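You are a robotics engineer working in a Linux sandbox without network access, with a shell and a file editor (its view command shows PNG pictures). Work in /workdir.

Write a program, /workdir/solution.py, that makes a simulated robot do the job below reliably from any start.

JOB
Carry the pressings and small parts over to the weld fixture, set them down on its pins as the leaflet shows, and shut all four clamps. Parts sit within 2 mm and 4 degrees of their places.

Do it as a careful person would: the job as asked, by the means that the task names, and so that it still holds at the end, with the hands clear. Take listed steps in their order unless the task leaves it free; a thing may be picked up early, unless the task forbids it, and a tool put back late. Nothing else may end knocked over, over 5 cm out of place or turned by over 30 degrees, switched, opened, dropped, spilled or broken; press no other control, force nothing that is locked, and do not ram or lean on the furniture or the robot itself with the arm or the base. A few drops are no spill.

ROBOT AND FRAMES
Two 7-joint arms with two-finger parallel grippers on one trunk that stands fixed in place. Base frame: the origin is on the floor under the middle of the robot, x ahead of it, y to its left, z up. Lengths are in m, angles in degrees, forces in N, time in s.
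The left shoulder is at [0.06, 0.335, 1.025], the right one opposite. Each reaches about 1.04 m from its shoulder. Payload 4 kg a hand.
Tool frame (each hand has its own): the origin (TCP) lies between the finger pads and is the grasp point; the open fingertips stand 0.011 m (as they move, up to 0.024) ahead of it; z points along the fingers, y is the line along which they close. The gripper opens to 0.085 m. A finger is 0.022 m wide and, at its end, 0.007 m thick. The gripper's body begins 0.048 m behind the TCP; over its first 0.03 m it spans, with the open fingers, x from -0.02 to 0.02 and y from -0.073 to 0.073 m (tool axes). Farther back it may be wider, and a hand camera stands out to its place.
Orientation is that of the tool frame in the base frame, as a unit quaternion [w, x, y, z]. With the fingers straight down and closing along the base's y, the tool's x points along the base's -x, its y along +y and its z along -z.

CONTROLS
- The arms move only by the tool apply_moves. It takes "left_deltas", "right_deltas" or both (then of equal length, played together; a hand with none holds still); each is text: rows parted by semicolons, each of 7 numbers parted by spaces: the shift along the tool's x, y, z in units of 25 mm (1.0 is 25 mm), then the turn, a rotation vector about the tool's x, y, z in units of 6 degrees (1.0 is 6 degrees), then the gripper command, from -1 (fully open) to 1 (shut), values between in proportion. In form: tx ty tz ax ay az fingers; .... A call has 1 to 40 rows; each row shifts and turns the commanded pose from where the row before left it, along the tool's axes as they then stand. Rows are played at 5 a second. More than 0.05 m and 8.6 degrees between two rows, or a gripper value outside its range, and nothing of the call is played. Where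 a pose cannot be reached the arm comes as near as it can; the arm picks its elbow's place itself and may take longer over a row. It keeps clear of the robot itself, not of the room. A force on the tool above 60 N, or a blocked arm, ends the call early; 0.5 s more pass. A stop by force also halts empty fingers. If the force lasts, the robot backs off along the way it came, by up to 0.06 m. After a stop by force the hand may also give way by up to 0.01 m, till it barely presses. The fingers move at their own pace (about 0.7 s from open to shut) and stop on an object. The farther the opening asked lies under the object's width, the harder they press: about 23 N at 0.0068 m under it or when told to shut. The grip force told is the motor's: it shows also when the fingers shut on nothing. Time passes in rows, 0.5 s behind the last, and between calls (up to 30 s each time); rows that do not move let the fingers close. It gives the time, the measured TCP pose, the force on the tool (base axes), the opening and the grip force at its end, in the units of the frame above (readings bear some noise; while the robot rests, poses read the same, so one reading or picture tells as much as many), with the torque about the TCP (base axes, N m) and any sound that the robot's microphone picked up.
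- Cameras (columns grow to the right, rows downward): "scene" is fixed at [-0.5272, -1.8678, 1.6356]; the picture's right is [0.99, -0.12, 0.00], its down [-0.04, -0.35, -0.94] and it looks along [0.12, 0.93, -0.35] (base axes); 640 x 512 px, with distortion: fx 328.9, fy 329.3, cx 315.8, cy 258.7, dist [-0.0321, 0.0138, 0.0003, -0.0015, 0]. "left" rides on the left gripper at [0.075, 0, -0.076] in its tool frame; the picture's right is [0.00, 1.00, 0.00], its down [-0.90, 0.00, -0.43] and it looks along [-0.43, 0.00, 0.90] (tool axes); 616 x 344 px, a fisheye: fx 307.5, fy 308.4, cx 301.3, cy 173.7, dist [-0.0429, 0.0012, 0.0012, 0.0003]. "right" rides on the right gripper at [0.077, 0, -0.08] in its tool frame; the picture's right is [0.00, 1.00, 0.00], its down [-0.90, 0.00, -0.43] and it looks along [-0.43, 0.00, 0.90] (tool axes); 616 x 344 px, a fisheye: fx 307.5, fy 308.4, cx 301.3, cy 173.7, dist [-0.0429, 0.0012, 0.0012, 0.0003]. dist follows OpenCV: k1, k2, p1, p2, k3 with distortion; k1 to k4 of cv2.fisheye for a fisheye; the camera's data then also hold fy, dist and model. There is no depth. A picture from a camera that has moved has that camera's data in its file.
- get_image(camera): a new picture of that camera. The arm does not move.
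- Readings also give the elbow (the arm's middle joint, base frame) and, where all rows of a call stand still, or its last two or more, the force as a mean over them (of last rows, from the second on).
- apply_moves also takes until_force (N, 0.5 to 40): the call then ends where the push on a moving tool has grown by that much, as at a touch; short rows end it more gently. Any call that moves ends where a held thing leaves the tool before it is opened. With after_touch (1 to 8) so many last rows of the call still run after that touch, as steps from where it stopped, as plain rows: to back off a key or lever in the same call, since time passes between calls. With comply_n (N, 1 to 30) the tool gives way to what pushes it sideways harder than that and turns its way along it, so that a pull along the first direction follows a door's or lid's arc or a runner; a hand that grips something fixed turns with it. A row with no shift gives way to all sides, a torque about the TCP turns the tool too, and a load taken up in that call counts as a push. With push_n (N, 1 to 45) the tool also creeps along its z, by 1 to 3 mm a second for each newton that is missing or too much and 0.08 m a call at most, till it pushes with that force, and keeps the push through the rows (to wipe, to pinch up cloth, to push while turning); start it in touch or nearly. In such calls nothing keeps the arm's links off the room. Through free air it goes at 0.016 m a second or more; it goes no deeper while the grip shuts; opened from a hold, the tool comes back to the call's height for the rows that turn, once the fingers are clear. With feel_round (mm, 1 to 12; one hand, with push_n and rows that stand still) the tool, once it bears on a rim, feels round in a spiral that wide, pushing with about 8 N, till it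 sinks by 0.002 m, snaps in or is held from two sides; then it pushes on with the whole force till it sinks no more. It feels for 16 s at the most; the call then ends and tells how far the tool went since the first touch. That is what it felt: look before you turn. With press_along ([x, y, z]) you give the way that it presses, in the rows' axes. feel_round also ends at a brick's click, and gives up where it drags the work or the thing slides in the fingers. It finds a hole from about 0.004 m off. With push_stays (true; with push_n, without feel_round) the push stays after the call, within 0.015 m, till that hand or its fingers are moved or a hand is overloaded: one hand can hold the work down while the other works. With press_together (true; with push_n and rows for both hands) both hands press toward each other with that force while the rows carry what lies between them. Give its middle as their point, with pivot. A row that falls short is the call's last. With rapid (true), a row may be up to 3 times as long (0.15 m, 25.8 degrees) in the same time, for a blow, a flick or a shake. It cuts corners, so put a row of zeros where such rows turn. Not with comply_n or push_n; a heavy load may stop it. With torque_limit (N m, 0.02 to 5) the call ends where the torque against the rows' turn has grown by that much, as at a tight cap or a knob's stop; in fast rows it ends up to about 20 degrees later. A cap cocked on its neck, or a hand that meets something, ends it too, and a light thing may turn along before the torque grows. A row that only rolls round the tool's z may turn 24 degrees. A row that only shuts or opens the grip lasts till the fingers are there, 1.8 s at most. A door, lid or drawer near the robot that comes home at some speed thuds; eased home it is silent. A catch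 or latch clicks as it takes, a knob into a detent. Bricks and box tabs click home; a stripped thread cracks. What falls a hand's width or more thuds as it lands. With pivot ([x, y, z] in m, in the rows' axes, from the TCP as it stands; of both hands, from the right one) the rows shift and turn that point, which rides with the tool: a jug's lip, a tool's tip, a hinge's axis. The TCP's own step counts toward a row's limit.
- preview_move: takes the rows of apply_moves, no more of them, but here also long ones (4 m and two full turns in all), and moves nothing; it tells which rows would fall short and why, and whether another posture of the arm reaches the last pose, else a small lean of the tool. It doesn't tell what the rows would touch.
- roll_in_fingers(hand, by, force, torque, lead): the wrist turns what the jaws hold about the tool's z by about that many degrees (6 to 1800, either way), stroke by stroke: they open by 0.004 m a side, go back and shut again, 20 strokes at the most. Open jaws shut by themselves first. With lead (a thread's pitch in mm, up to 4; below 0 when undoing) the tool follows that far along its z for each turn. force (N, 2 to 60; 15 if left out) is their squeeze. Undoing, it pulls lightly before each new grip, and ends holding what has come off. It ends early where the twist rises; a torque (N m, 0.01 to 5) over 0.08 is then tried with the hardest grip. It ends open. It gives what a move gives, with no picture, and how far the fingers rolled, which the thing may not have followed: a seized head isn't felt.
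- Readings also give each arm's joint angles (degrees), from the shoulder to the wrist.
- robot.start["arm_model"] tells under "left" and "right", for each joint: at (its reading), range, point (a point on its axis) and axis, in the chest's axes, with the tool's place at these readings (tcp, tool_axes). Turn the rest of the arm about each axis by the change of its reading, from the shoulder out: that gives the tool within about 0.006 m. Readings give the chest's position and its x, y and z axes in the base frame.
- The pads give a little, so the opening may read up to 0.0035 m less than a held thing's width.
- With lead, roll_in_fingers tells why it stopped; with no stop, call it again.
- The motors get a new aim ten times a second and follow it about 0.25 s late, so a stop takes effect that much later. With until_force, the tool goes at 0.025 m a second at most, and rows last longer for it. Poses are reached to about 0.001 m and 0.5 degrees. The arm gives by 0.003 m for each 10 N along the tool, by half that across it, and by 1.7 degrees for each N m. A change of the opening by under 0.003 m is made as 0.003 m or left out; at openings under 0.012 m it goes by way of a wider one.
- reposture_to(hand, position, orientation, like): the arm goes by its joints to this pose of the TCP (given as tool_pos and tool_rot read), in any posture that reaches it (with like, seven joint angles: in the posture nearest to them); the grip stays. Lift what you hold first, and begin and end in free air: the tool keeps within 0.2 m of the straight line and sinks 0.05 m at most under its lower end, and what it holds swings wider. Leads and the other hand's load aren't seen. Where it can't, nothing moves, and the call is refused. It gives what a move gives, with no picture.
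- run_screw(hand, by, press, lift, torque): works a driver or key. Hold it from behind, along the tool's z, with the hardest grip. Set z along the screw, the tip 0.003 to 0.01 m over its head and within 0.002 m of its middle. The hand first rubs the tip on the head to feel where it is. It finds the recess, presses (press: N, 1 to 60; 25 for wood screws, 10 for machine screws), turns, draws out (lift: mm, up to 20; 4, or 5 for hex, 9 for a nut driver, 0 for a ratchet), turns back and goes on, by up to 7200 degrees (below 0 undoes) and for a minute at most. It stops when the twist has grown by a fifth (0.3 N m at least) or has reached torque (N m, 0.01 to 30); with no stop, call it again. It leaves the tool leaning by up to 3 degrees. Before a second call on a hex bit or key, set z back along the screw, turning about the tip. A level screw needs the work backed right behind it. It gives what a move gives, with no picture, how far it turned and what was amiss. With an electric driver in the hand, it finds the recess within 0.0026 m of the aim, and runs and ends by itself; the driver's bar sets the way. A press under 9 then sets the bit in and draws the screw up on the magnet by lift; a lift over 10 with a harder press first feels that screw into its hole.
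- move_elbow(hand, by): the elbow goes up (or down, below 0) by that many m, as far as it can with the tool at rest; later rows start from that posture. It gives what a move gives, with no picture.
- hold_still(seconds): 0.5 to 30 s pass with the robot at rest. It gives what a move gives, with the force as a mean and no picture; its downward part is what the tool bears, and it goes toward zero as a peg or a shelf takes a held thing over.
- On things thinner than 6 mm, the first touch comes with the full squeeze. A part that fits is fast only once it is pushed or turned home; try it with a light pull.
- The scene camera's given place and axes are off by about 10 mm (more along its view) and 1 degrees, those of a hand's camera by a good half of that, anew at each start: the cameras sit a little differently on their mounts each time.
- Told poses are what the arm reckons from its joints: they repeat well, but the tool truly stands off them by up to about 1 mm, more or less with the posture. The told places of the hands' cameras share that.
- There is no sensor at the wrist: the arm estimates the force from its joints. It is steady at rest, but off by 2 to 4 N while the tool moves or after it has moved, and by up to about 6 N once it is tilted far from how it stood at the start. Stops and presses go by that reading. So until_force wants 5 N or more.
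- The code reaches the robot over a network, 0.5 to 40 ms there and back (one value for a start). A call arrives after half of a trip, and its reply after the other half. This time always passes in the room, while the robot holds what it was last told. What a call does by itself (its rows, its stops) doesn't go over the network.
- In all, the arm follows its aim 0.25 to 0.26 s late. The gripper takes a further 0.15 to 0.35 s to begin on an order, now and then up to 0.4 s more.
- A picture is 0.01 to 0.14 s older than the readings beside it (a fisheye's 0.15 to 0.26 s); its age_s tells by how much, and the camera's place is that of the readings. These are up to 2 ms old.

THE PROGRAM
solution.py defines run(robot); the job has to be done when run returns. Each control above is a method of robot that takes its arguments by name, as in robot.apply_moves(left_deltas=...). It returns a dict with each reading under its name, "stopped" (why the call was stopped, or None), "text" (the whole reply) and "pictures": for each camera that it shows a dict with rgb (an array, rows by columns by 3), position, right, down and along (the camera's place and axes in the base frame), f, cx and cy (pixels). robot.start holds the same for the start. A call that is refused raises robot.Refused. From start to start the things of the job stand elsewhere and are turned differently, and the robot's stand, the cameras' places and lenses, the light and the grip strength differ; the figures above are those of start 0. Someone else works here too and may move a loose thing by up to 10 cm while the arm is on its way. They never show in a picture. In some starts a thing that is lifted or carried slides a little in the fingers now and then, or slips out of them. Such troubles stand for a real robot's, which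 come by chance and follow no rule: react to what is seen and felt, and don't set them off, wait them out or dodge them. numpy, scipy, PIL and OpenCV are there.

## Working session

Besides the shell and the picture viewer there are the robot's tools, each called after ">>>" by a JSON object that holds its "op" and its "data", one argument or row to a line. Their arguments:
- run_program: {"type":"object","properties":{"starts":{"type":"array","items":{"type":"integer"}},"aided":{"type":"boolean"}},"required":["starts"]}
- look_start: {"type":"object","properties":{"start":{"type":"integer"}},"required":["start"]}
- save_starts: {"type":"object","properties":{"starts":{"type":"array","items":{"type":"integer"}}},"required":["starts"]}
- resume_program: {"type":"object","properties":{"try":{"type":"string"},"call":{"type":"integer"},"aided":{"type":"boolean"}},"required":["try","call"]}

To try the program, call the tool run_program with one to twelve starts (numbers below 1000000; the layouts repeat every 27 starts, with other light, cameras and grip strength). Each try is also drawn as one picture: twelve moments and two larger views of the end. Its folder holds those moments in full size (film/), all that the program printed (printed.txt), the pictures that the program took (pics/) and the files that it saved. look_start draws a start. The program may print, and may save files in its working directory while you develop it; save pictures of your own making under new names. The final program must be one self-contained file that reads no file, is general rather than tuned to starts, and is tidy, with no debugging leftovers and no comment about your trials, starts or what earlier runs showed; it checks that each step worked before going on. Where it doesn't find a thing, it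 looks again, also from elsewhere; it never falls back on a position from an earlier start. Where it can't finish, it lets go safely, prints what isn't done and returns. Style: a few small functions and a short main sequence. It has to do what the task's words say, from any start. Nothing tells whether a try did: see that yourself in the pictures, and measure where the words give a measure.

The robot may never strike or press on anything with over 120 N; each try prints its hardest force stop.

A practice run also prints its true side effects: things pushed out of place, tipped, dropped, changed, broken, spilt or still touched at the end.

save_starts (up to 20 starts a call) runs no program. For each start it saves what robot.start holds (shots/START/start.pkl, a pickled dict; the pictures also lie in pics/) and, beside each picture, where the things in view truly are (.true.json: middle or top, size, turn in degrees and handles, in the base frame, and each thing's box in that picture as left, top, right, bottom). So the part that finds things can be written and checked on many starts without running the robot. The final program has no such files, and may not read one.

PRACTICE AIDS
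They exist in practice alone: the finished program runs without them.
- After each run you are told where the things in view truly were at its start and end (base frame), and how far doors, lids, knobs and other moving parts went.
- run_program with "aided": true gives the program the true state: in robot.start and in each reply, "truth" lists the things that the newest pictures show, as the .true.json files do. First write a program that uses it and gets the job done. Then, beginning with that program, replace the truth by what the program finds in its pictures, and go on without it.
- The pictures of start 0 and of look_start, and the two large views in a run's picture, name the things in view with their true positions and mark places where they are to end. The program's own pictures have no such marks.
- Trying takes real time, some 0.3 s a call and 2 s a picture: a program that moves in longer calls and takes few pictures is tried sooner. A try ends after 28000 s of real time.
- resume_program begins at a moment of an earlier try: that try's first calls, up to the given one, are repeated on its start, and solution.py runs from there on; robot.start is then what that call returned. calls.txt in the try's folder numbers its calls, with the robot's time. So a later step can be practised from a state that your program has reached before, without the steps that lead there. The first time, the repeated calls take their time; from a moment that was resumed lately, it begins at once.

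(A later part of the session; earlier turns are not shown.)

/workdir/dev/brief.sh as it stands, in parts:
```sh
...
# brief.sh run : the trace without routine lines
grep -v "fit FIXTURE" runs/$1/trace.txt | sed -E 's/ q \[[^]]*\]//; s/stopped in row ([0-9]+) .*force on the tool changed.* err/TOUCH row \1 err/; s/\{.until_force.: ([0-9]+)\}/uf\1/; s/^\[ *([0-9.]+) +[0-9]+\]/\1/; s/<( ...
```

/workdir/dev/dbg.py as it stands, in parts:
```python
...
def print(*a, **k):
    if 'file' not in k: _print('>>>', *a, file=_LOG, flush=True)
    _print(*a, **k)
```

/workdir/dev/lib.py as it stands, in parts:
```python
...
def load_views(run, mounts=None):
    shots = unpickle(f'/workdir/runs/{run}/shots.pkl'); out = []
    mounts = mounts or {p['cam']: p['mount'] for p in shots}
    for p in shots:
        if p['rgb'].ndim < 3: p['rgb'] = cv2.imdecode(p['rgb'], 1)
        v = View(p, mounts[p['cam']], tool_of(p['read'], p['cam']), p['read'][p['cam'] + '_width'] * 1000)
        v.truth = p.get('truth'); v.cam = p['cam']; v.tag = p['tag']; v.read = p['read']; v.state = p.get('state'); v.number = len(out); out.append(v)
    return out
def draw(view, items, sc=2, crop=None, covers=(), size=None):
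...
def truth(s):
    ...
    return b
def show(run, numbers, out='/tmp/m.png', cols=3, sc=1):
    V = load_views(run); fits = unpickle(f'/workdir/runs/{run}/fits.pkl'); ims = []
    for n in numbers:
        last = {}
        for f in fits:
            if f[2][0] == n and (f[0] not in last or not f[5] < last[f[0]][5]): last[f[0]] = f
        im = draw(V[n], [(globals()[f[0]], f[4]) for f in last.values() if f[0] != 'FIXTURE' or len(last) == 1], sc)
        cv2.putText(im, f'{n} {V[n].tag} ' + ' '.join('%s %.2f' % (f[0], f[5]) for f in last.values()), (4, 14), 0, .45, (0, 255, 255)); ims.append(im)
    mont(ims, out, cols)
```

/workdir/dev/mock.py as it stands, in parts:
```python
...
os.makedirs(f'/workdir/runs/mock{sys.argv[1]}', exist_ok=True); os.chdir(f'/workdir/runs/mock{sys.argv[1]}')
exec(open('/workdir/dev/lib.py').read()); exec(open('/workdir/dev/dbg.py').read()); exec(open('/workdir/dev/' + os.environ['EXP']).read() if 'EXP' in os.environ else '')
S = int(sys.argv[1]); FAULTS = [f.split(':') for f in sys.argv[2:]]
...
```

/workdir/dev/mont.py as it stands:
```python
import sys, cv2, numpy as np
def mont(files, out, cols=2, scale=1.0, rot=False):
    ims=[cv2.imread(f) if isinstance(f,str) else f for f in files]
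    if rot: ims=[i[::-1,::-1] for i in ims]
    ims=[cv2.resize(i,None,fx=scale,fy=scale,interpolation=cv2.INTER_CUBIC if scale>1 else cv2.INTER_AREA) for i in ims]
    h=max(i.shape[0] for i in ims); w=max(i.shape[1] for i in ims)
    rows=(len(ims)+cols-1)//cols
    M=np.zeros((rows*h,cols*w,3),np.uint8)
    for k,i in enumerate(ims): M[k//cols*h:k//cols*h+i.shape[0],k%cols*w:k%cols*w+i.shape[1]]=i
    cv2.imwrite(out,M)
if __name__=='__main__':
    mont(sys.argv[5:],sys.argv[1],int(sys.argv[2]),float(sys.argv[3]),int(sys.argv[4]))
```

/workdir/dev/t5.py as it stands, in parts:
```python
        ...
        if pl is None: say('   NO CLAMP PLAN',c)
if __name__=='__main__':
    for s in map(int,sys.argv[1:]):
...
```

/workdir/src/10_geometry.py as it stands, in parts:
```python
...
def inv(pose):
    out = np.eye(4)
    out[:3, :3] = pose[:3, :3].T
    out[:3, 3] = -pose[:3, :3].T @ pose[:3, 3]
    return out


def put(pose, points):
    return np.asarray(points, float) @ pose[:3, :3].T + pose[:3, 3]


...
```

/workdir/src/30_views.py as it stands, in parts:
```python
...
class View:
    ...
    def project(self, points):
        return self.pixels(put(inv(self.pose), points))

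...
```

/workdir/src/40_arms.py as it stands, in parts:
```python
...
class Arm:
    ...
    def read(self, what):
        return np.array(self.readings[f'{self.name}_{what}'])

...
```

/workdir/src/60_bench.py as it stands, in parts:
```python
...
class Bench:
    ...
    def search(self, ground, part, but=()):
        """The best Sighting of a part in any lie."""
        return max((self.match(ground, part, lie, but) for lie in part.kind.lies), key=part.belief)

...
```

>>> {"op": "run_program", "data": {
  "starts": [0,1,3,4,5,6,8,9,12,13,17,18],
  "aided": true
}}

```text
start 0: the program ran to its end; ended at 293 s after 163 calls; force stops 0; side effects: none; picture: runs/018_start0/film.png
truly, at the start (base frame, m): black floor pressing middle [0.715, 0.32, 0.777], turned 0.0 degrees; silver reinforcement channel middle [0.553, -0.522, 0.748], turned 80.0 degrees; black cross member middle [0.715, -0.455, 0.779], turned 0.0 degrees; gold crush tube middle [0.547, 0.059, 0.753], turned -42.0 degrees; silver seat bracket middle [0.547, -0.16, 0.751], turned -160.0 degrees; coppered weld nut middle [0.761, 0.228, 0.747], turned -34.0 degrees; gold crush tube middle [0.574, 0.224, 0.753], turned -117.0 degrees; silver seat bracket middle [0.812, -0.346, 0.751], turned -11.0 degrees; coppered weld nut middle [0.526, -0.298, 0.747], turned 109.0 degrees; left front clamp lever middle [0.6, 0.038, 0.805], turned to 95.0 degrees (shut 0.0, open 95.0); left end clamp lever middle [0.715, 0.133, 0.835], turned to 95.0 degrees (shut 0.0, open 95.0); right front clamp lever middle [0.6, -0.178, 0.805], turned to 95.0 degrees (shut 0.0, open 95.0); right end clamp lever middle [0.715, -0.273, 0.835], turned to 95.0 degrees (shut 0.0, open 95.0)
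truly, at the end (base frame, m): black floor pressing middle [0.721, -0.07, 0.795], turned -90.0 degrees; silver reinforcement channel middle [0.715, -0.071, 0.792], turned -90.0 degrees; black cross member middle [0.715, -0.455, 0.779], turned 0.0 degrees; gold crush tube middle [0.69, 0.027, 0.792], turned -8.0 degrees; silver seat bracket middle [0.547, -0.16, 0.751], turned -160.0 degrees; coppered weld nut middle [0.761, 0.228, 0.747], turned -34.0 degrees; gold crush tube middle [0.687, 0.05, 0.797], turned -165.0 degrees; silver seat bracket middle [0.812, -0.346, 0.751], turned -11.0 degrees; coppered weld nut middle [0.526, -0.298, 0.747], turned 109.0 degrees
truly, parts that move: left front clamp lever turns from 0 (shut) to 95 (open) degrees: 95 at the start, 95 to 95 on the way, 95 at the end; left end clamp lever turns from 0 (shut) to 95 (open) degrees: 95 at the start, 95 to 95 on the way, 95 at the end; right front clamp lever turns from 0 (shut) to 95 (open) degrees: 95 at the start, 95 to 95 on the way, 95 at the end; right end clamp lever turns from 0 (shut) to 95 (open) degrees: 95 at the start, 95 to 95 on the way, 95 at the end

start 1: the program ran to its end; ended at 250 s after 141 calls; force stops 0; side effects: none; picture: runs/018_start1/film.png
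truly, at the start (base frame, m): black floor pressing middle [0.715, 0.42, 0.777], turned 0.0 degrees; silver reinforcement channel middle [0.749, -0.452, 0.748], turned 152.0 degrees; black cross member middle [0.715, -0.355, 0.779], turned 0.0 degrees; gold crush tube middle [0.529, 0.136, 0.753], turned 88.0 degrees; silver seat bracket middle [0.675, 0.523, 0.751], turned 67.0 degrees; coppered weld nut middle [0.57, -0.06, 0.747], turned 140.0 degrees; gold crush tube middle [0.739, 0.26, 0.753], turned 89.0 degrees; silver seat bracket middle [0.812, -0.228, 0.751], turned 76.0 degrees; coppered weld nut middle [0.697, -0.3, 0.747], turned -21.0 degrees; right front clamp lever middle [0.6, -0.078, 0.805], turned to 95.0 degrees (shut 0.0, open 95.0); left front clamp lever middle [0.6, 0.138, 0.805], turned to 95.0 degrees (shut 0.0, open 95.0); right end clamp lever middle [0.715, -0.173, 0.835], turned to 95.0 degrees (shut 0.0, open 95.0); left end clamp lever middle [0.715, 0.233, 0.835], turned to 95.0 degrees (shut 0.0, open 95.0)
truly, at the end (base frame, m): black floor pressing middle [0.721, 0.03, 0.795], turned -90.0 degrees; silver reinforcement channel middle [0.715, 0.03, 0.792], turned -90.0 degrees; black cross member middle [0.715, -0.355, 0.779], turned 0.0 degrees; gold crush tube middle [0.583, 0.109, 0.753], turned 126.0 degrees; coppered weld nut middle [0.57, -0.06, 0.747], turned 140.0 degrees; silver seat bracket middle [0.812, -0.228, 0.751], turned 76.0 degrees; coppered weld nut middle [0.697, -0.3, 0.747], turned -21.0 degrees
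truly, parts that move: right front clamp lever turns from 0 (shut) to 95 (open) degrees: 95 at the start, 95 to 95 on the way, 95 at the end; left front clamp lever turns from 0 (shut) to 95 (open) degrees: 95 at the start, 95 to 95 on the way, 95 at the end; right end clamp lever turns from 0 (shut) to 95 (open) degrees: 95 at the start, 95 to 95 on the way, 95 at the end; left end clamp lever turns from 0 (shut) to 95 (open) degrees: 95 at the start, 95 to 95 on the way, 95 at the end

start 3: the program ran to its end; ended at 338 s after 196 calls; force stops 0; side effects: none; picture: runs/018_start3/film.png
truly, at the start (base frame, m): black floor pressing middle [0.767, -0.244, 0.777], turned -45.0 degrees; silver reinforcement channel middle [0.052, -0.727, 0.748], turned -133.0 degrees; black cross member middle [0.219, -0.792, 0.779], turned -45.0 degrees; gold crush tube middle [0.579, -0.22, 0.753], turned 89.0 degrees; silver seat bracket middle [0.693, -0.355, 0.751], turned 66.0 degrees; coppered weld nut middle [0.595, -0.138, 0.747], turned 151.0 degrees; gold crush tube middle [0.406, -0.344, 0.753], turned -34.0 degrees; silver seat bracket middle [0.213, -0.636, 0.751], turned 124.0 degrees; coppered weld nut middle [0.449, -0.331, 0.747], turned -126.0 degrees; right front clamp lever middle [0.334, -0.515, 0.805], turned to 95.0 degrees (shut 0.0, open 95.0); left front clamp lever middle [0.487, -0.362, 0.805], turned to 95.0 degrees (shut 0.0, open 95.0); right end clamp lever middle [0.348, -0.663, 0.835], turned to 95.0 degrees (shut 0.0, open 95.0); left end clamp lever middle [0.635, -0.376, 0.835], turned to 95.0 degrees (shut 0.0, open 95.0)
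truly, at the end (base frame, m): black floor pressing middle [0.496, -0.524, 0.795], turned -135.0 degrees; silver reinforcement channel middle [0.052, -0.727, 0.748], turned -133.0 degrees; black cross member middle [0.492, -0.519, 0.799], turned 45.0 degrees; gold crush tube middle [0.579, -0.22, 0.753], turned 89.0 degrees; silver seat bracket middle [0.73, -0.244, 0.765], turned -122.0 degrees; coppered weld nut middle [0.544, -0.45, 0.821], turned 98.0 degrees; gold crush tube middle [0.406, -0.344, 0.753], turned -34.0 degrees; silver seat bracket middle [0.265, -0.513, 0.751], turned -77.0 degrees; coppered weld nut middle [0.336, -0.51, 0.751], turned 73.0 degrees; right front clamp lever middle [0.334, -0.515, 0.805], turned to 95.0 degrees (shut 0.0, open 95.0); right end clamp lever middle [0.348, -0.663, 0.835], turned to 95.0 degrees (shut 0.0, open 95.0); left front clamp lever middle [0.487, -0.362, 0.805], turned to 95.0 degrees (shut 0.0, open 95.0)
truly, parts that move: right front clamp lever turns from 0 (shut) to 95 (open) degrees: 95 at the start, 95 to 95 on the way, 95 at the end; left front clamp lever turns from 0 (shut) to 95 (open) degrees: 95 at the start, 95 to 95 on the way, 95 at the end; right end clamp lever turns from 0 (shut) to 95 (open) degrees: 95 at the start, 95 to 95 on the way, 95 at the end; left end clamp lever turns from 0 (shut) to 95 (open) degrees: 95 at the start, 94.4 to 95 on the way, 94.4 at the end

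start 4: the program ran to its end; ended at 242 s after 140 calls; force stops 0; side effects: none; picture: runs/018_start4/film.png
truly, at the start (base frame, m): black floor pressing middle [0.715, 0.37, 0.777], turned 0.0 degrees; silver reinforcement channel middle [0.526, -0.388, 0.748], turned -92.0 degrees; black cross member middle [0.715, -0.405, 0.779], turned 0.0 degrees; gold crush tube middle [0.547, -0.025, 0.753], turned -32.0 degrees; silver seat bracket middle [0.693, 0.256, 0.751], turned -130.0 degrees; coppered weld nut middle [0.531, 0.14, 0.747], turned -57.0 degrees; gold crush tube middle [0.796, 0.228, 0.753], turned -129.0 degrees; silver seat bracket middle [0.874, -0.279, 0.751], turned -126.0 degrees; coppered weld nut middle [0.554, -0.217, 0.747], turned 135.0 degrees; right front clamp lever middle [0.6, -0.128, 0.805], turned to 95.0 degrees (shut 0.0, open 95.0); left front clamp lever middle [0.6, 0.088, 0.805], turned to 95.0 degrees (shut 0.0, open 95.0); right end clamp lever middle [0.715, -0.223, 0.835], turned to 95.0 degrees (shut 0.0, open 95.0); left end clamp lever middle [0.715, 0.183, 0.835], turned to 95.0 degrees (shut 0.0, open 95.0)
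truly, at the end (base frame, m): black floor pressing middle [0.721, -0.021, 0.795], turned -90.0 degrees; silver reinforcement channel middle [0.715, -0.02, 0.792], turned -90.0 degrees; black cross member middle [0.715, -0.405, 0.779], turned 0.0 degrees; gold crush tube middle [0.576, 0.034, 0.753], turned -23.0 degrees; silver seat bracket middle [0.693, 0.256, 0.751], turned -130.0 degrees; coppered weld nut middle [0.531, 0.14, 0.747], turned -57.0 degrees; gold crush tube middle [0.703, 0.089, 0.792], turned 160.0 degrees; silver seat bracket middle [0.874, -0.279, 0.751], turned -126.0 degrees; coppered weld nut middle [0.554, -0.217, 0.747], turned 135.0 degrees
truly, parts that move: right front clamp lever turns from 0 (shut) to 95 (open) degrees: 95 at the start, 95 to 95 on the way, 95 at the end; left front clamp lever turns from 0 (shut) to 95 (open) degrees: 95 at the start, 95 to 95 on the way, 95 at the end; right end clamp lever turns from 0 (shut) to 95 (open) degrees: 95 at the start, 95 to 95 on the way, 95 at the end; left end clamp lever turns from 0 (shut) to 95 (open) degrees: 95 at the start, 95 to 95 on the way, 95 at the end

start 5: the program ran to its end; ended at 196 s after 107 calls; force stops 0; side effects: none; picture: runs/018_start5/film.png
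truly, at the start (base frame, m): black floor pressing middle [0.715, 0.37, 0.777], turned 0.0 degrees; silver reinforcement channel middle [0.55, -0.366, 0.748], turned -91.0 degrees; black cross member middle [0.715, -0.405, 0.779], turned 0.0 degrees; gold crush tube middle [0.578, -0.115, 0.753], turned 15.0 degrees; silver seat bracket middle [0.566, 0.225, 0.751], turned 164.0 degrees; coppered weld nut middle [0.539, 0.023, 0.747], turned 142.0 degrees; gold crush tube middle [0.513, 0.297, 0.753], turned 21.0 degrees; silver seat bracket middle [0.741, -0.304, 0.751], turned -150.0 degrees; coppered weld nut middle [0.63, -0.254, 0.747], turned 149.0 degrees; left front clamp lever middle [0.6, 0.088, 0.805], turned to 95.0 degrees (shut 0.0, open 95.0); left end clamp lever middle [0.715, 0.183, 0.835], turned to 95.0 degrees (shut 0.0, open 95.0); right front clamp lever middle [0.6, -0.128, 0.805], turned to 95.0 degrees (shut 0.0, open 95.0); right end clamp lever middle [0.715, -0.223, 0.835], turned to 95.0 degrees (shut 0.0, open 95.0)
truly, at the end (base frame, m): black floor pressing middle [0.721, -0.02, 0.795], turned -90.0 degrees; silver reinforcement channel middle [0.602, -0.24, 0.75], turned -43.0 degrees; black cross member middle [0.716, -0.408, 0.779], turned 2.0 degrees; gold crush tube middle [0.578, -0.115, 0.753], turned 15.0 degrees; silver seat bracket middle [0.566, 0.225, 0.751], turned 164.0 degrees; coppered weld nut middle [0.539, 0.023, 0.747], turned 142.0 degrees; gold crush tube middle [0.513, 0.297, 0.753], turned 21.0 degrees; silver seat bracket middle [0.741, -0.304, 0.751], turned -150.0 degrees
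truly, parts that move: left front clamp lever turns from 0 (shut) to 95 (open) degrees: 95 at the start, 95 to 95 on the way, 95 at the end; left end clamp lever turns from 0 (shut) to 95 (open) degrees: 95 at the start, 95 to 95 on the way, 95 at the end; right front clamp lever turns from 0 (shut) to 95 (open) degrees: 95 at the start, 95 to 95 on the way, 95 at the end; right end clamp lever turns from 0 (shut) to 95 (open) degrees: 95 at the start, 95 to 95 on the way, 95 at the end

start 6: the program ran to its end; ended at 242 s after 140 calls; force stops 0; side effects: none; picture: runs/018_start6/film.png
truly, at the start (base frame, m): black floor pressing middle [0.715, 0.32, 0.777], turned 0.0 degrees; silver reinforcement channel middle [0.53, -0.286, 0.748], turned 110.0 degrees; black cross member middle [0.715, -0.455, 0.779], turned 0.0 degrees; gold crush tube middle [0.581, 0.174, 0.753], turned 86.0 degrees; silver seat bracket middle [0.733, 0.166, 0.751], turned 74.0 degrees; coppered weld nut middle [0.564, 0.056, 0.747], turned 18.0 degrees; gold crush tube middle [0.647, 0.18, 0.753], turned -39.0 degrees; silver seat bracket middle [0.693, -0.351, 0.751], turned 133.0 degrees; coppered weld nut middle [0.812, -0.324, 0.747], turned 40.0 degrees; left front clamp lever middle [0.6, 0.038, 0.805], turned to 95.0 degrees (shut 0.0, open 95.0); right front clamp lever middle [0.6, -0.178, 0.805], turned to 95.0 degrees (shut 0.0, open 95.0); left end clamp lever middle [0.715, 0.133, 0.835], turned to 95.0 degrees (shut 0.0, open 95.0); right end clamp lever middle [0.715, -0.273, 0.835], turned to 95.0 degrees (shut 0.0, open 95.0)
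truly, at the end (base frame, m): black floor pressing middle [0.721, -0.07, 0.795], turned -90.0 degrees; silver reinforcement channel middle [0.715, -0.07, 0.792], turned 90.0 degrees; black cross member middle [0.715, -0.455, 0.779], turned 0.0 degrees; gold crush tube middle [0.526, 0.102, 0.753], turned 84.0 degrees; silver seat bracket middle [0.733, 0.166, 0.751], turned 74.0 degrees; coppered weld nut middle [0.564, 0.056, 0.747], turned 18.0 degrees; gold crush tube middle [0.666, 0.133, 0.753], turned -67.0 degrees; silver seat bracket middle [0.693, -0.351, 0.751], turned 133.0 degrees; coppered weld nut middle [0.812, -0.324, 0.747], turned 40.0 degrees
truly, parts that move: left front clamp lever turns from 0 (shut) to 95 (open) degrees: 95 at the start, 95 to 95 on the way, 95 at the end; right front clamp lever turns from 0 (shut) to 95 (open) degrees: 95 at the start, 95 to 95 on the way, 95 at the end; left end clamp lever turns from 0 (shut) to 95 (open) degrees: 95 at the start, 95 to 95 on the way, 95 at the end; right end clamp lever turns from 0 (shut) to 95 (open) degrees: 95 at the start, 95 to 95 on the way, 95 at the end

start 8: the program ran to its end; ended at 355 s after 210 calls; force stops 0; side effects: none; picture: runs/018_start8/film.png
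truly, at the start (base frame, m): black floor pressing middle [0.715, 0.47, 0.777], turned 0.0 degrees; silver reinforcement channel middle [0.529, -0.349, 0.748], turned 70.0 degrees; black cross member middle [0.715, -0.305, 0.779], turned 0.0 degrees; gold crush tube middle [0.697, 0.356, 0.753], turned -130.0 degrees; silver seat bracket middle [0.562, 0.204, 0.751], turned -161.0 degrees; gold crush tube middle [0.678, 0.313, 0.753], turned -142.0 degrees; silver seat bracket middle [0.633, -0.174, 0.751], turned -71.0 degrees; coppered weld nut middle [0.515, -0.055, 0.747], turned 96.0 degrees; left end clamp lever middle [0.715, 0.283, 0.835], turned to 95.0 degrees (shut 0.0, open 95.0); left front clamp lever middle [0.6, 0.188, 0.805], turned to 95.0 degrees (shut 0.0, open 95.0); right front clamp lever middle [0.6, -0.028, 0.805], turned to 95.0 degrees (shut 0.0, open 95.0); right end clamp lever middle [0.715, -0.123, 0.835], turned to 95.0 degrees (shut 0.0, open 95.0)
truly, at the end (base frame, m): black floor pressing middle [0.721, 0.079, 0.795], turned -90.0 degrees; silver reinforcement channel middle [0.529, -0.349, 0.748], turned 70.0 degrees; black cross member middle [0.715, 0.08, 0.799], turned 90.0 degrees; gold crush tube middle [0.697, 0.356, 0.753], turned -130.0 degrees; silver seat bracket middle [0.64, 0.151, 0.779], turned 89.0 degrees; coppered weld nut middle [0.721, 0.178, 0.821], turned -156.0 degrees; gold crush tube middle [0.678, 0.313, 0.753], turned -142.0 degrees; silver seat bracket middle [0.661, -0.029, 0.808], turned -99.0 degrees; coppered weld nut middle [0.661, 0.021, 0.762], turned 155.0 degrees
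truly, parts that move: left end clamp lever turns from 0 (shut) to 95 (open) degrees: 95 at the start, 95 to 95 on the way, 95 at the end; left front clamp lever turns from 0 (shut) to 95 (open) degrees: 95 at the start, 95 to 95 on the way, 95 at the end; right front clamp lever turns from 0 (shut) to 95 (open) degrees: 95 at the start, 95 to 95 on the way, 95 at the end; right end clamp lever turns from 0 (shut) to 95 (open) degrees: 95 at the start, 95 to 95 on the way, 95 at the end

start 9: the program ran to its end; ended at 427 s after 228 calls; force stops 0; side effects: none; picture: runs/018_start9/film.png
truly, at the start (base frame, m): black floor pressing middle [0.715, 0.37, 0.777], turned 0.0 degrees; silver reinforcement channel middle [0.568, -0.344, 0.748], turned -84.0 degrees; black cross member middle [0.715, -0.405, 0.779], turned 0.0 degrees; gold crush tube middle [0.616, 0.24, 0.753], turned -31.0 degrees; silver seat bracket middle [0.837, 0.19, 0.751], turned 16.0 degrees; coppered weld nut middle [0.736, 0.252, 0.747], turned -68.0 degrees; gold crush tube middle [0.543, -0.097, 0.753], turned 103.0 degrees; silver seat bracket middle [0.759, -0.285, 0.751], turned 42.0 degrees; coppered weld nut middle [0.512, 0.019, 0.747], turned -48.0 degrees; right front clamp lever middle [0.6, -0.128, 0.805], turned to 95.0 degrees (shut 0.0, open 95.0); left front clamp lever middle [0.6, 0.088, 0.805], turned to 95.0 degrees (shut 0.0, open 95.0); left end clamp lever middle [0.715, 0.183, 0.835], turned to 95.0 degrees (shut 0.0, open 95.0); right end clamp lever middle [0.715, -0.223, 0.835], turned to 95.0 degrees (shut 0.0, open 95.0)
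truly, at the end (base frame, m): black floor pressing middle [0.721, -0.02, 0.795], turned -90.0 degrees; silver reinforcement channel middle [0.568, -0.344, 0.748], turned -84.0 degrees; black cross member middle [0.715, -0.02, 0.799], turned 90.0 degrees; gold crush tube middle [0.616, 0.24, 0.753], turned -31.0 degrees; silver seat bracket middle [0.727, 0.045, 0.817], turned -86.0 degrees; coppered weld nut middle [1.044, 0.246, 0.751], turned 65.0 degrees; gold crush tube middle [0.543, -0.097, 0.753], turned 103.0 degrees; silver seat bracket middle [0.809, -0.408, 0.775], turned 6.0 degrees; coppered weld nut middle [0.635, 0.032, 0.763], turned 100.0 degrees
truly, parts that move: right front clamp lever turns from 0 (shut) to 95 (open) degrees: 95 at the start, 95 to 95 on the way, 95 at the end; left front clamp lever turns from 0 (shut) to 95 (open) degrees: 95 at the start, 95 to 95 on the way, 95 at the end; left end clamp lever turns from 0 (shut) to 95 (open) degrees: 95 at the start, 95 to 95 on the way, 95 at the end; right end clamp lever turns from 0 (shut) to 95 (open) degrees: 95 at the start, 94.4 to 95 on the way, 94.4 at the end

start 12: the program ran to its end; ended at 226 s after 116 calls; force stops 0; side effects: none; picture: runs/018_start12/film.png
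truly, at the start (base frame, m): black floor pressing middle [0.715, 0.37, 0.777], turned 0.0 degrees; silver reinforcement channel middle [0.736, -0.504, 0.748], turned -7.0 degrees; black cross member middle [0.715, -0.405, 0.779], turned 0.0 degrees; gold crush tube middle [0.521, 0.344, 0.753], turned 54.0 degrees; silver seat bracket middle [0.794, 0.241, 0.751], turned 108.0 degrees; coppered weld nut middle [0.533, -0.049, 0.747], turned 34.0 degrees; gold crush tube middle [0.561, 0.208, 0.753], turned -155.0 degrees; silver seat bracket middle [0.553, -0.31, 0.751], turned -55.0 degrees; coppered weld nut middle [0.554, 0.001, 0.747], turned -91.0 degrees; right front clamp lever middle [0.6, -0.128, 0.805], turned to 95.0 degrees (shut 0.0, open 95.0); right end clamp lever middle [0.715, -0.223, 0.835], turned to 95.0 degrees (shut 0.0, open 95.0); left front clamp lever middle [0.6, 0.088, 0.805], turned to 95.0 degrees (shut 0.0, open 95.0); left end clamp lever middle [0.715, 0.183, 0.835], turned to 95.0 degrees (shut 0.0, open 95.0)
truly, at the end (base frame, m): black floor pressing middle [0.721, -0.02, 0.795], turned -90.0 degrees; silver reinforcement channel middle [0.801, -0.176, 0.779], turned 165.0 degrees; black cross member middle [0.715, -0.405, 0.779], turned 0.0 degrees; gold crush tube middle [0.521, 0.344, 0.753], turned 54.0 degrees; silver seat bracket middle [0.794, 0.241, 0.751], turned 108.0 degrees; coppered weld nut middle [0.533, -0.049, 0.747], turned 34.0 degrees; gold crush tube middle [0.561, 0.208, 0.753], turned -155.0 degrees; silver seat bracket middle [0.553, -0.31, 0.751], turned -55.0 degrees; coppered weld nut middle [0.554, 0.001, 0.747], turned -91.0 degrees
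truly, parts that move: right front clamp lever turns from 0 (shut) to 95 (open) degrees: 95 at the start, 95 to 95 on the way, 95 at the end; right end clamp lever turns from 0 (shut) to 95 (open) degrees: 95 at the start, 94.7 to 95 on the way, 94.7 at the end; left front clamp lever turns from 0 (shut) to 95 (open) degrees: 95 at the start, 95 to 95 on the way, 95 at the end; left end clamp lever turns from 0 (shut) to 95 (open) degrees: 95 at the start, 95 to 95 on the way, 95 at the end

start 13: the program ran to its end; ended at 224 s after 113 calls; force stops 0; side effects: none; picture: runs/018_start13/film.png
truly, at the start (base frame, m): black floor pressing middle [0.715, 0.37, 0.777], turned 0.0 degrees; silver reinforcement channel middle [0.628, -0.529, 0.748], turned 1.0 degrees; black cross member middle [0.715, -0.405, 0.779], turned 0.0 degrees; gold crush tube middle [0.596, 0.269, 0.753], turned -7.0 degrees; silver seat bracket middle [0.558, 0.112, 0.751], turned 94.0 degrees; coppered weld nut middle [0.845, 0.238, 0.747], turned -60.0 degrees; gold crush tube middle [0.574, 0.229, 0.753], turned 86.0 degrees; silver seat bracket middle [0.716, -0.277, 0.751], turned 30.0 degrees; coppered weld nut middle [0.872, -0.319, 0.747], turned 6.0 degrees; left front clamp lever middle [0.6, 0.088, 0.805], turned to 95.0 degrees (shut 0.0, open 95.0); right front clamp lever middle [0.6, -0.128, 0.805], turned to 95.0 degrees (shut 0.0, open 95.0); left end clamp lever middle [0.715, 0.183, 0.835], turned to 95.0 degrees (shut 0.0, open 95.0); right end clamp lever middle [0.715, -0.223, 0.835], turned to 95.0 degrees (shut 0.0, open 95.0)
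truly, at the end (base frame, m): black floor pressing middle [0.721, -0.02, 0.795], turned -90.0 degrees; silver reinforcement channel middle [0.692, -0.034, 0.799], turned 85.0 degrees; black cross member middle [0.715, -0.405, 0.779], turned 0.0 degrees; gold crush tube middle [0.596, 0.269, 0.753], turned -7.0 degrees; silver seat bracket middle [0.558, 0.112, 0.751], turned 94.0 degrees; coppered weld nut middle [0.845, 0.238, 0.747], turned -60.0 degrees; gold crush tube middle [0.574, 0.229, 0.753], turned 86.0 degrees; silver seat bracket middle [0.716, -0.277, 0.751], turned 30.0 degrees; coppered weld nut middle [0.872, -0.319, 0.747], turned 6.0 degrees
truly, parts that move: left front clamp lever turns from 0 (shut) to 95 (open) degrees: 95 at the start, 95 to 95 on the way, 95 at the end; right front clamp lever turns from 0 (shut) to 95 (open) degrees: 95 at the start, 95 to 95 on the way, 95 at the end; left end clamp lever turns from 0 (shut) to 95 (open) degrees: 95 at the start, 95 to 95 on the way, 95 at the end; right end clamp lever turns from 0 (shut) to 95 (open) degrees: 95 at the start, 95 to 95 on the way, 95 at the end

start 17: the program ran to its end; ended at 306 s after 192 calls; force stops 0; side effects: none; picture: runs/018_start17/film.png
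truly, at the start (base frame, m): black floor pressing middle [0.315, 0.697, 0.777], turned 45.0 degrees; silver reinforcement channel middle [0.681, 0.084, 0.748], turned -53.0 degrees; black cross member middle [0.863, 0.148, 0.779], turned 45.0 degrees; gold crush tube middle [0.253, 0.523, 0.753], turned -40.0 degrees; silver seat bracket middle [0.42, 0.638, 0.751], turned 154.0 degrees; coppered weld nut middle [0.464, 0.323, 0.747], turned 88.0 degrees; gold crush tube middle [0.207, 0.711, 0.753], turned 35.0 degrees; silver seat bracket middle [0.738, 0.209, 0.751], turned -155.0 degrees; coppered weld nut middle [0.766, -0.036, 0.747], turned -21.0 degrees; left end clamp lever middle [0.447, 0.564, 0.835], turned to 95.0 degrees (shut 0.0, open 95.0); left front clamp lever middle [0.433, 0.416, 0.805], turned to 95.0 degrees (shut 0.0, open 95.0); right front clamp lever middle [0.586, 0.263, 0.805], turned to 95.0 degrees (shut 0.0, open 95.0); right end clamp lever middle [0.734, 0.277, 0.835], turned to 95.0 degrees (shut 0.0, open 95.0); leaflet middle [0.792, 0.65, 0.873], turned -47.0 degrees
truly, at the end (base frame, m): black floor pressing middle [0.595, 0.425, 0.795], turned -45.0 degrees; silver reinforcement channel middle [0.68, 0.084, 0.748], turned -52.0 degrees; black cross member middle [0.59, 0.421, 0.799], turned -45.0 degrees; silver seat bracket middle [0.516, 0.494, 0.825], turned 35.0 degrees; coppered weld nut middle [0.444, 0.31, 0.747], turned 88.0 degrees; silver seat bracket middle [0.729, 0.127, 0.751], turned 74.0 degrees; coppered weld nut middle [0.792, 0.16, 0.751], turned -114.0 degrees; left end clamp lever middle [0.447, 0.564, 0.835], turned to 94.7 degrees (shut 0.0, open 95.0); left front clamp lever middle [0.433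, 0.416, 0.805], turned to 95.0 degrees (shut 0.0, open 95.0)
truly, parts that move: left end clamp lever turns from 0 (shut) to 95 (open) degrees: 95 at the start, 94.7 to 95 on the way, 94.7 at the end; left front clamp lever turns from 0 (shut) to 95 (open) degrees: 95 at the start, 95 to 95 on the way, 95 at the end; right front clamp lever turns from 0 (shut) to 95 (open) degrees: 95 at the start, 95 to 95 on the way, 95 at the end; right end clamp lever turns from 0 (shut) to 95 (open) degrees: 95 at the start, 95 to 95 on the way, 95 at the end

start 18: the program ran to its end; ended at 263 s after 154 calls; force stops 0; side effects: none; picture: runs/018_start18/film.png
truly, at the start (base frame, m): black floor pressing middle [0.715, 0.27, 0.777], turned 0.0 degrees; silver reinforcement channel middle [0.535, -0.352, 0.748], turned -82.0 degrees; black cross member middle [0.715, -0.505, 0.779], turned 0.0 degrees; gold crush tube middle [0.686, 0.132, 0.753], turned 27.0 degrees; silver seat bracket middle [0.769, 0.144, 0.751], turned 167.0 degrees; coppered weld nut middle [0.55, -0.059, 0.747], turned 133.0 degrees; gold crush tube middle [0.565, -0.202, 0.753], turned 26.0 degrees; silver seat bracket middle [0.739, -0.38, 0.751], turned -174.0 degrees; coppered weld nut middle [0.645, -0.373, 0.747], turned -107.0 degrees; left front clamp lever middle [0.6, -0.012, 0.805], turned to 95.0 degrees (shut 0.0, open 95.0); left end clamp lever middle [0.715, 0.083, 0.835], turned to 95.0 degrees (shut 0.0, open 95.0); right front clamp lever middle [0.6, -0.228, 0.805], turned to 95.0 degrees (shut 0.0, open 95.0)
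truly, at the end (base frame, m): black floor pressing middle [0.721, -0.12, 0.795], turned -90.0 degrees; silver reinforcement channel middle [0.715, -0.12, 0.792], turned -90.0 degrees; black cross member middle [0.715, -0.505, 0.779], turned 0.0 degrees; gold crush tube middle [0.164, 0.032, 0.055], turned 39.0 degrees; silver seat bracket middle [0.769, 0.144, 0.751], turned 167.0 degrees; coppered weld nut middle [0.55, -0.059, 0.747], turned 133.0 degrees; gold crush tube middle [0.651, -0.183, 0.765], turned 161.0 degrees; silver seat bracket middle [0.739, -0.38, 0.751], turned -174.0 degrees; coppered weld nut middle [0.645, -0.373, 0.747], turned -107.0 degrees
truly, parts that move: left front clamp lever turns from 0 (shut) to 95 (open) degrees: 95 at the start, 95 to 95 on the way, 95 at the end; left end clamp lever turns from 0 (shut) to 95 (open) degrees: 95 at the start, 95 to 95 on the way, 95 at the end; right front clamp lever turns from 0 (shut) to 95 (open) degrees: 95 at the start, 95 to 95 on the way, 95 at the end; right end clamp lever turns from 0 (shut) to 95 (open) degrees: 95 at the start, 95 to 95 on the way, 95 at the end
```

```bash
cd /workdir && cat > dev/scatter.py <<'E'
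exec(open('/workdir/dev/lib.py').read())
import re
KN={'black cross member': 'cross member', 'black floor pressing': 'floor pressing', 'coppered weld nut': 'weld nut', 'gold crush tube': 'crush tube', 'silver reinforcement channel': 'channel', 'silver seat bracket': 'seat bracket'}
def cases(prefix='018'):
    out=[]
    for d in sorted(glob.glob(f'/workdir/runs/{prefix}_*')):
        run=d.split('/')[-1]; lines=open(d+'/trace.txt').read().split('\n'); V=load_views(run); seen=[]
        for i,l in enumerate(lines):
            if 'DROP' not in l: continue
            name=re.search(r'DROP (.*) over',l)[1]; over=l.split('over')[1]; ns=[]
            for m in lines[i+1:]:
                if 'PLAN' in m: break
                if 'look #' in m: ns.append(int(re.search(r'#(\d+)',m)[1]))
            views=[V[n] for n in ns]; F=views[0].state['fixture']
            th=lambda vs:[t for v in vs for t in (v.truth['things'] if isinstance(v.truth,dict) else v.truth) if KN.get(t['name'])==name]
            old=[np.array(t['centre']) for t in th(V[:ns[0]])]
            new=[t for t in th(views[::-1]) if all(np.linalg.norm(np.array(t['centre'])-o)>.004 for o in old)]
            out.append((run,name,over,views,new[0] if new else None))
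    return out
if __name__=='__main__':
    ims=[]
    for k,(run,name,over,views,t) in enumerate(cases()):
        F=views[0].state['fixture']
        if t is None: print(k,run,name,over,'unseen'); continue
        c=np.array(t['centre'])*1000; print(k,run,name,over,put(inv(F),c).round(),'tilt',t.get('tilt'),[v.number for v in views])
        v=min(views,key=lambda v:np.linalg.norm(v.project(c)-v.centre)); im=draw(v,[],2,(c,55)); cv2.putText(im,str(k),(4,16),0,.6,(0,255,255),2); ims.append(im)
    mont(ims,'/tmp/m.png',7)
E
python3 dev/scatter.py
```

```text
0 018_start0 crush tube  [-29. 116.  36.] [-27. 117.  57.] tilt 0 [30, 31, 32, 33]
1 018_start0 crush tube  [-29.  80.  38.] [-24.  98.  52.] tilt 90 [36, 37, 38, 39]
2 018_start1 crush tube  [-58.  81.  31.] [-131.   79.   13.] tilt 0 [31, 32, 33, 34]
3 018_start12 channel  [   8. -173.   28.] [  87. -156.   39.] tilt 45 [25, 26, 27, 28]
4 018_start13 channel  [ -2. -13.  43.] [-22. -15.  58.] tilt 86 [24, 25, 26, 27]
5 018_start17 seat bracket  [ -21. -157.   28.] [-110. -306.   10.] tilt 180 [27, 28, 29, 30]
6 018_start17 seat bracket  [ 15. 165.  29.] [ -1. 104.  84.] tilt 180 [33, 34, 35, 36]
7 018_start17 weld nut  [-112.   34.   22.] [-182.   24.    6.] tilt 0 [39, 40, 41, 42]
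8 018_start17 weld nut  [ -34. -134.   63.] [ -42. -328.   10.] tilt 109 [45, 46, 47, 48]
9 018_start18 crush tube  [-19. 188.  16.] [-551.  150. -685.] tilt 90 [29, 30, 31, 32]
10 018_start18 crush tube  [-74. -76.  23.] [-64. -64.  25.] tilt 90 [35, 36, 37, 38]
11 018_start3 seat bracket  [ -21. -108.   44.] [-164. -155.   11.] tilt 180 [27, 28, 29, 30]
12 018_start3 seat bracket  [ 19. 205.  16.] [-22. 363.  25.] tilt 81 [33, 34, 35, 36]
13 018_start3 weld nut  [-11.  85.  72.] [-10.  86.  81.] tilt 0 [39, 40, 41, 42]
14 018_start3 weld nut  [-52.  81.  52.] [-116. -103.   11.] tilt 109 [45, 46, 47, 48]
15 018_start4 crush tube  [11. 96. 39.] [-14. 110.  51.] tilt 90 [31, 32, 33, 34]
16 018_start5 channel  [ -76. -164.   23.] [-111. -220.    9.] tilt 174 [24, 25, 26, 27]
17 018_start6 crush tube  [-51. 201.  12.] [-49. 203.  13.] tilt 0 [30, 31, 32, 33]
18 018_start8 seat bracket  [ -19. -113.   41.] [ -54. -109.   68.] tilt 117 [30, 31, 32, 33]
19 018_start8 seat bracket  [-54.  90.  35.] [-74.  70.  39.] tilt 143 [36, 37, 38, 39]
20 018_start8 weld nut  [-25. -78.  66.] [-53. -60.  22.] tilt 180 [42, 43, 44, 45]
21 018_start8 weld nut  [ 8. 97. 71.] [ 7. 97. 81.] tilt 0 [48, 49, 50, 51]
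22 018_start9 seat bracket  [117. 202.   2.] [13. 64. 77.] tilt 44 [29, 30, 31, 32]
23 018_start9 seat bracket  [  26. -184.   22.] [  95. -389.   35.] tilt 0 [35, 36, 37, 38]
24 018_start9 weld nut  [-71.  59.  49.] [-79.  51.  23.] tilt 0 [41, 42, 43, 44]
25 018_start9 weld nut  [ 14. 202.  26.] [331. 265.  11.] tilt 109 [47, 48, 49, 50]
```

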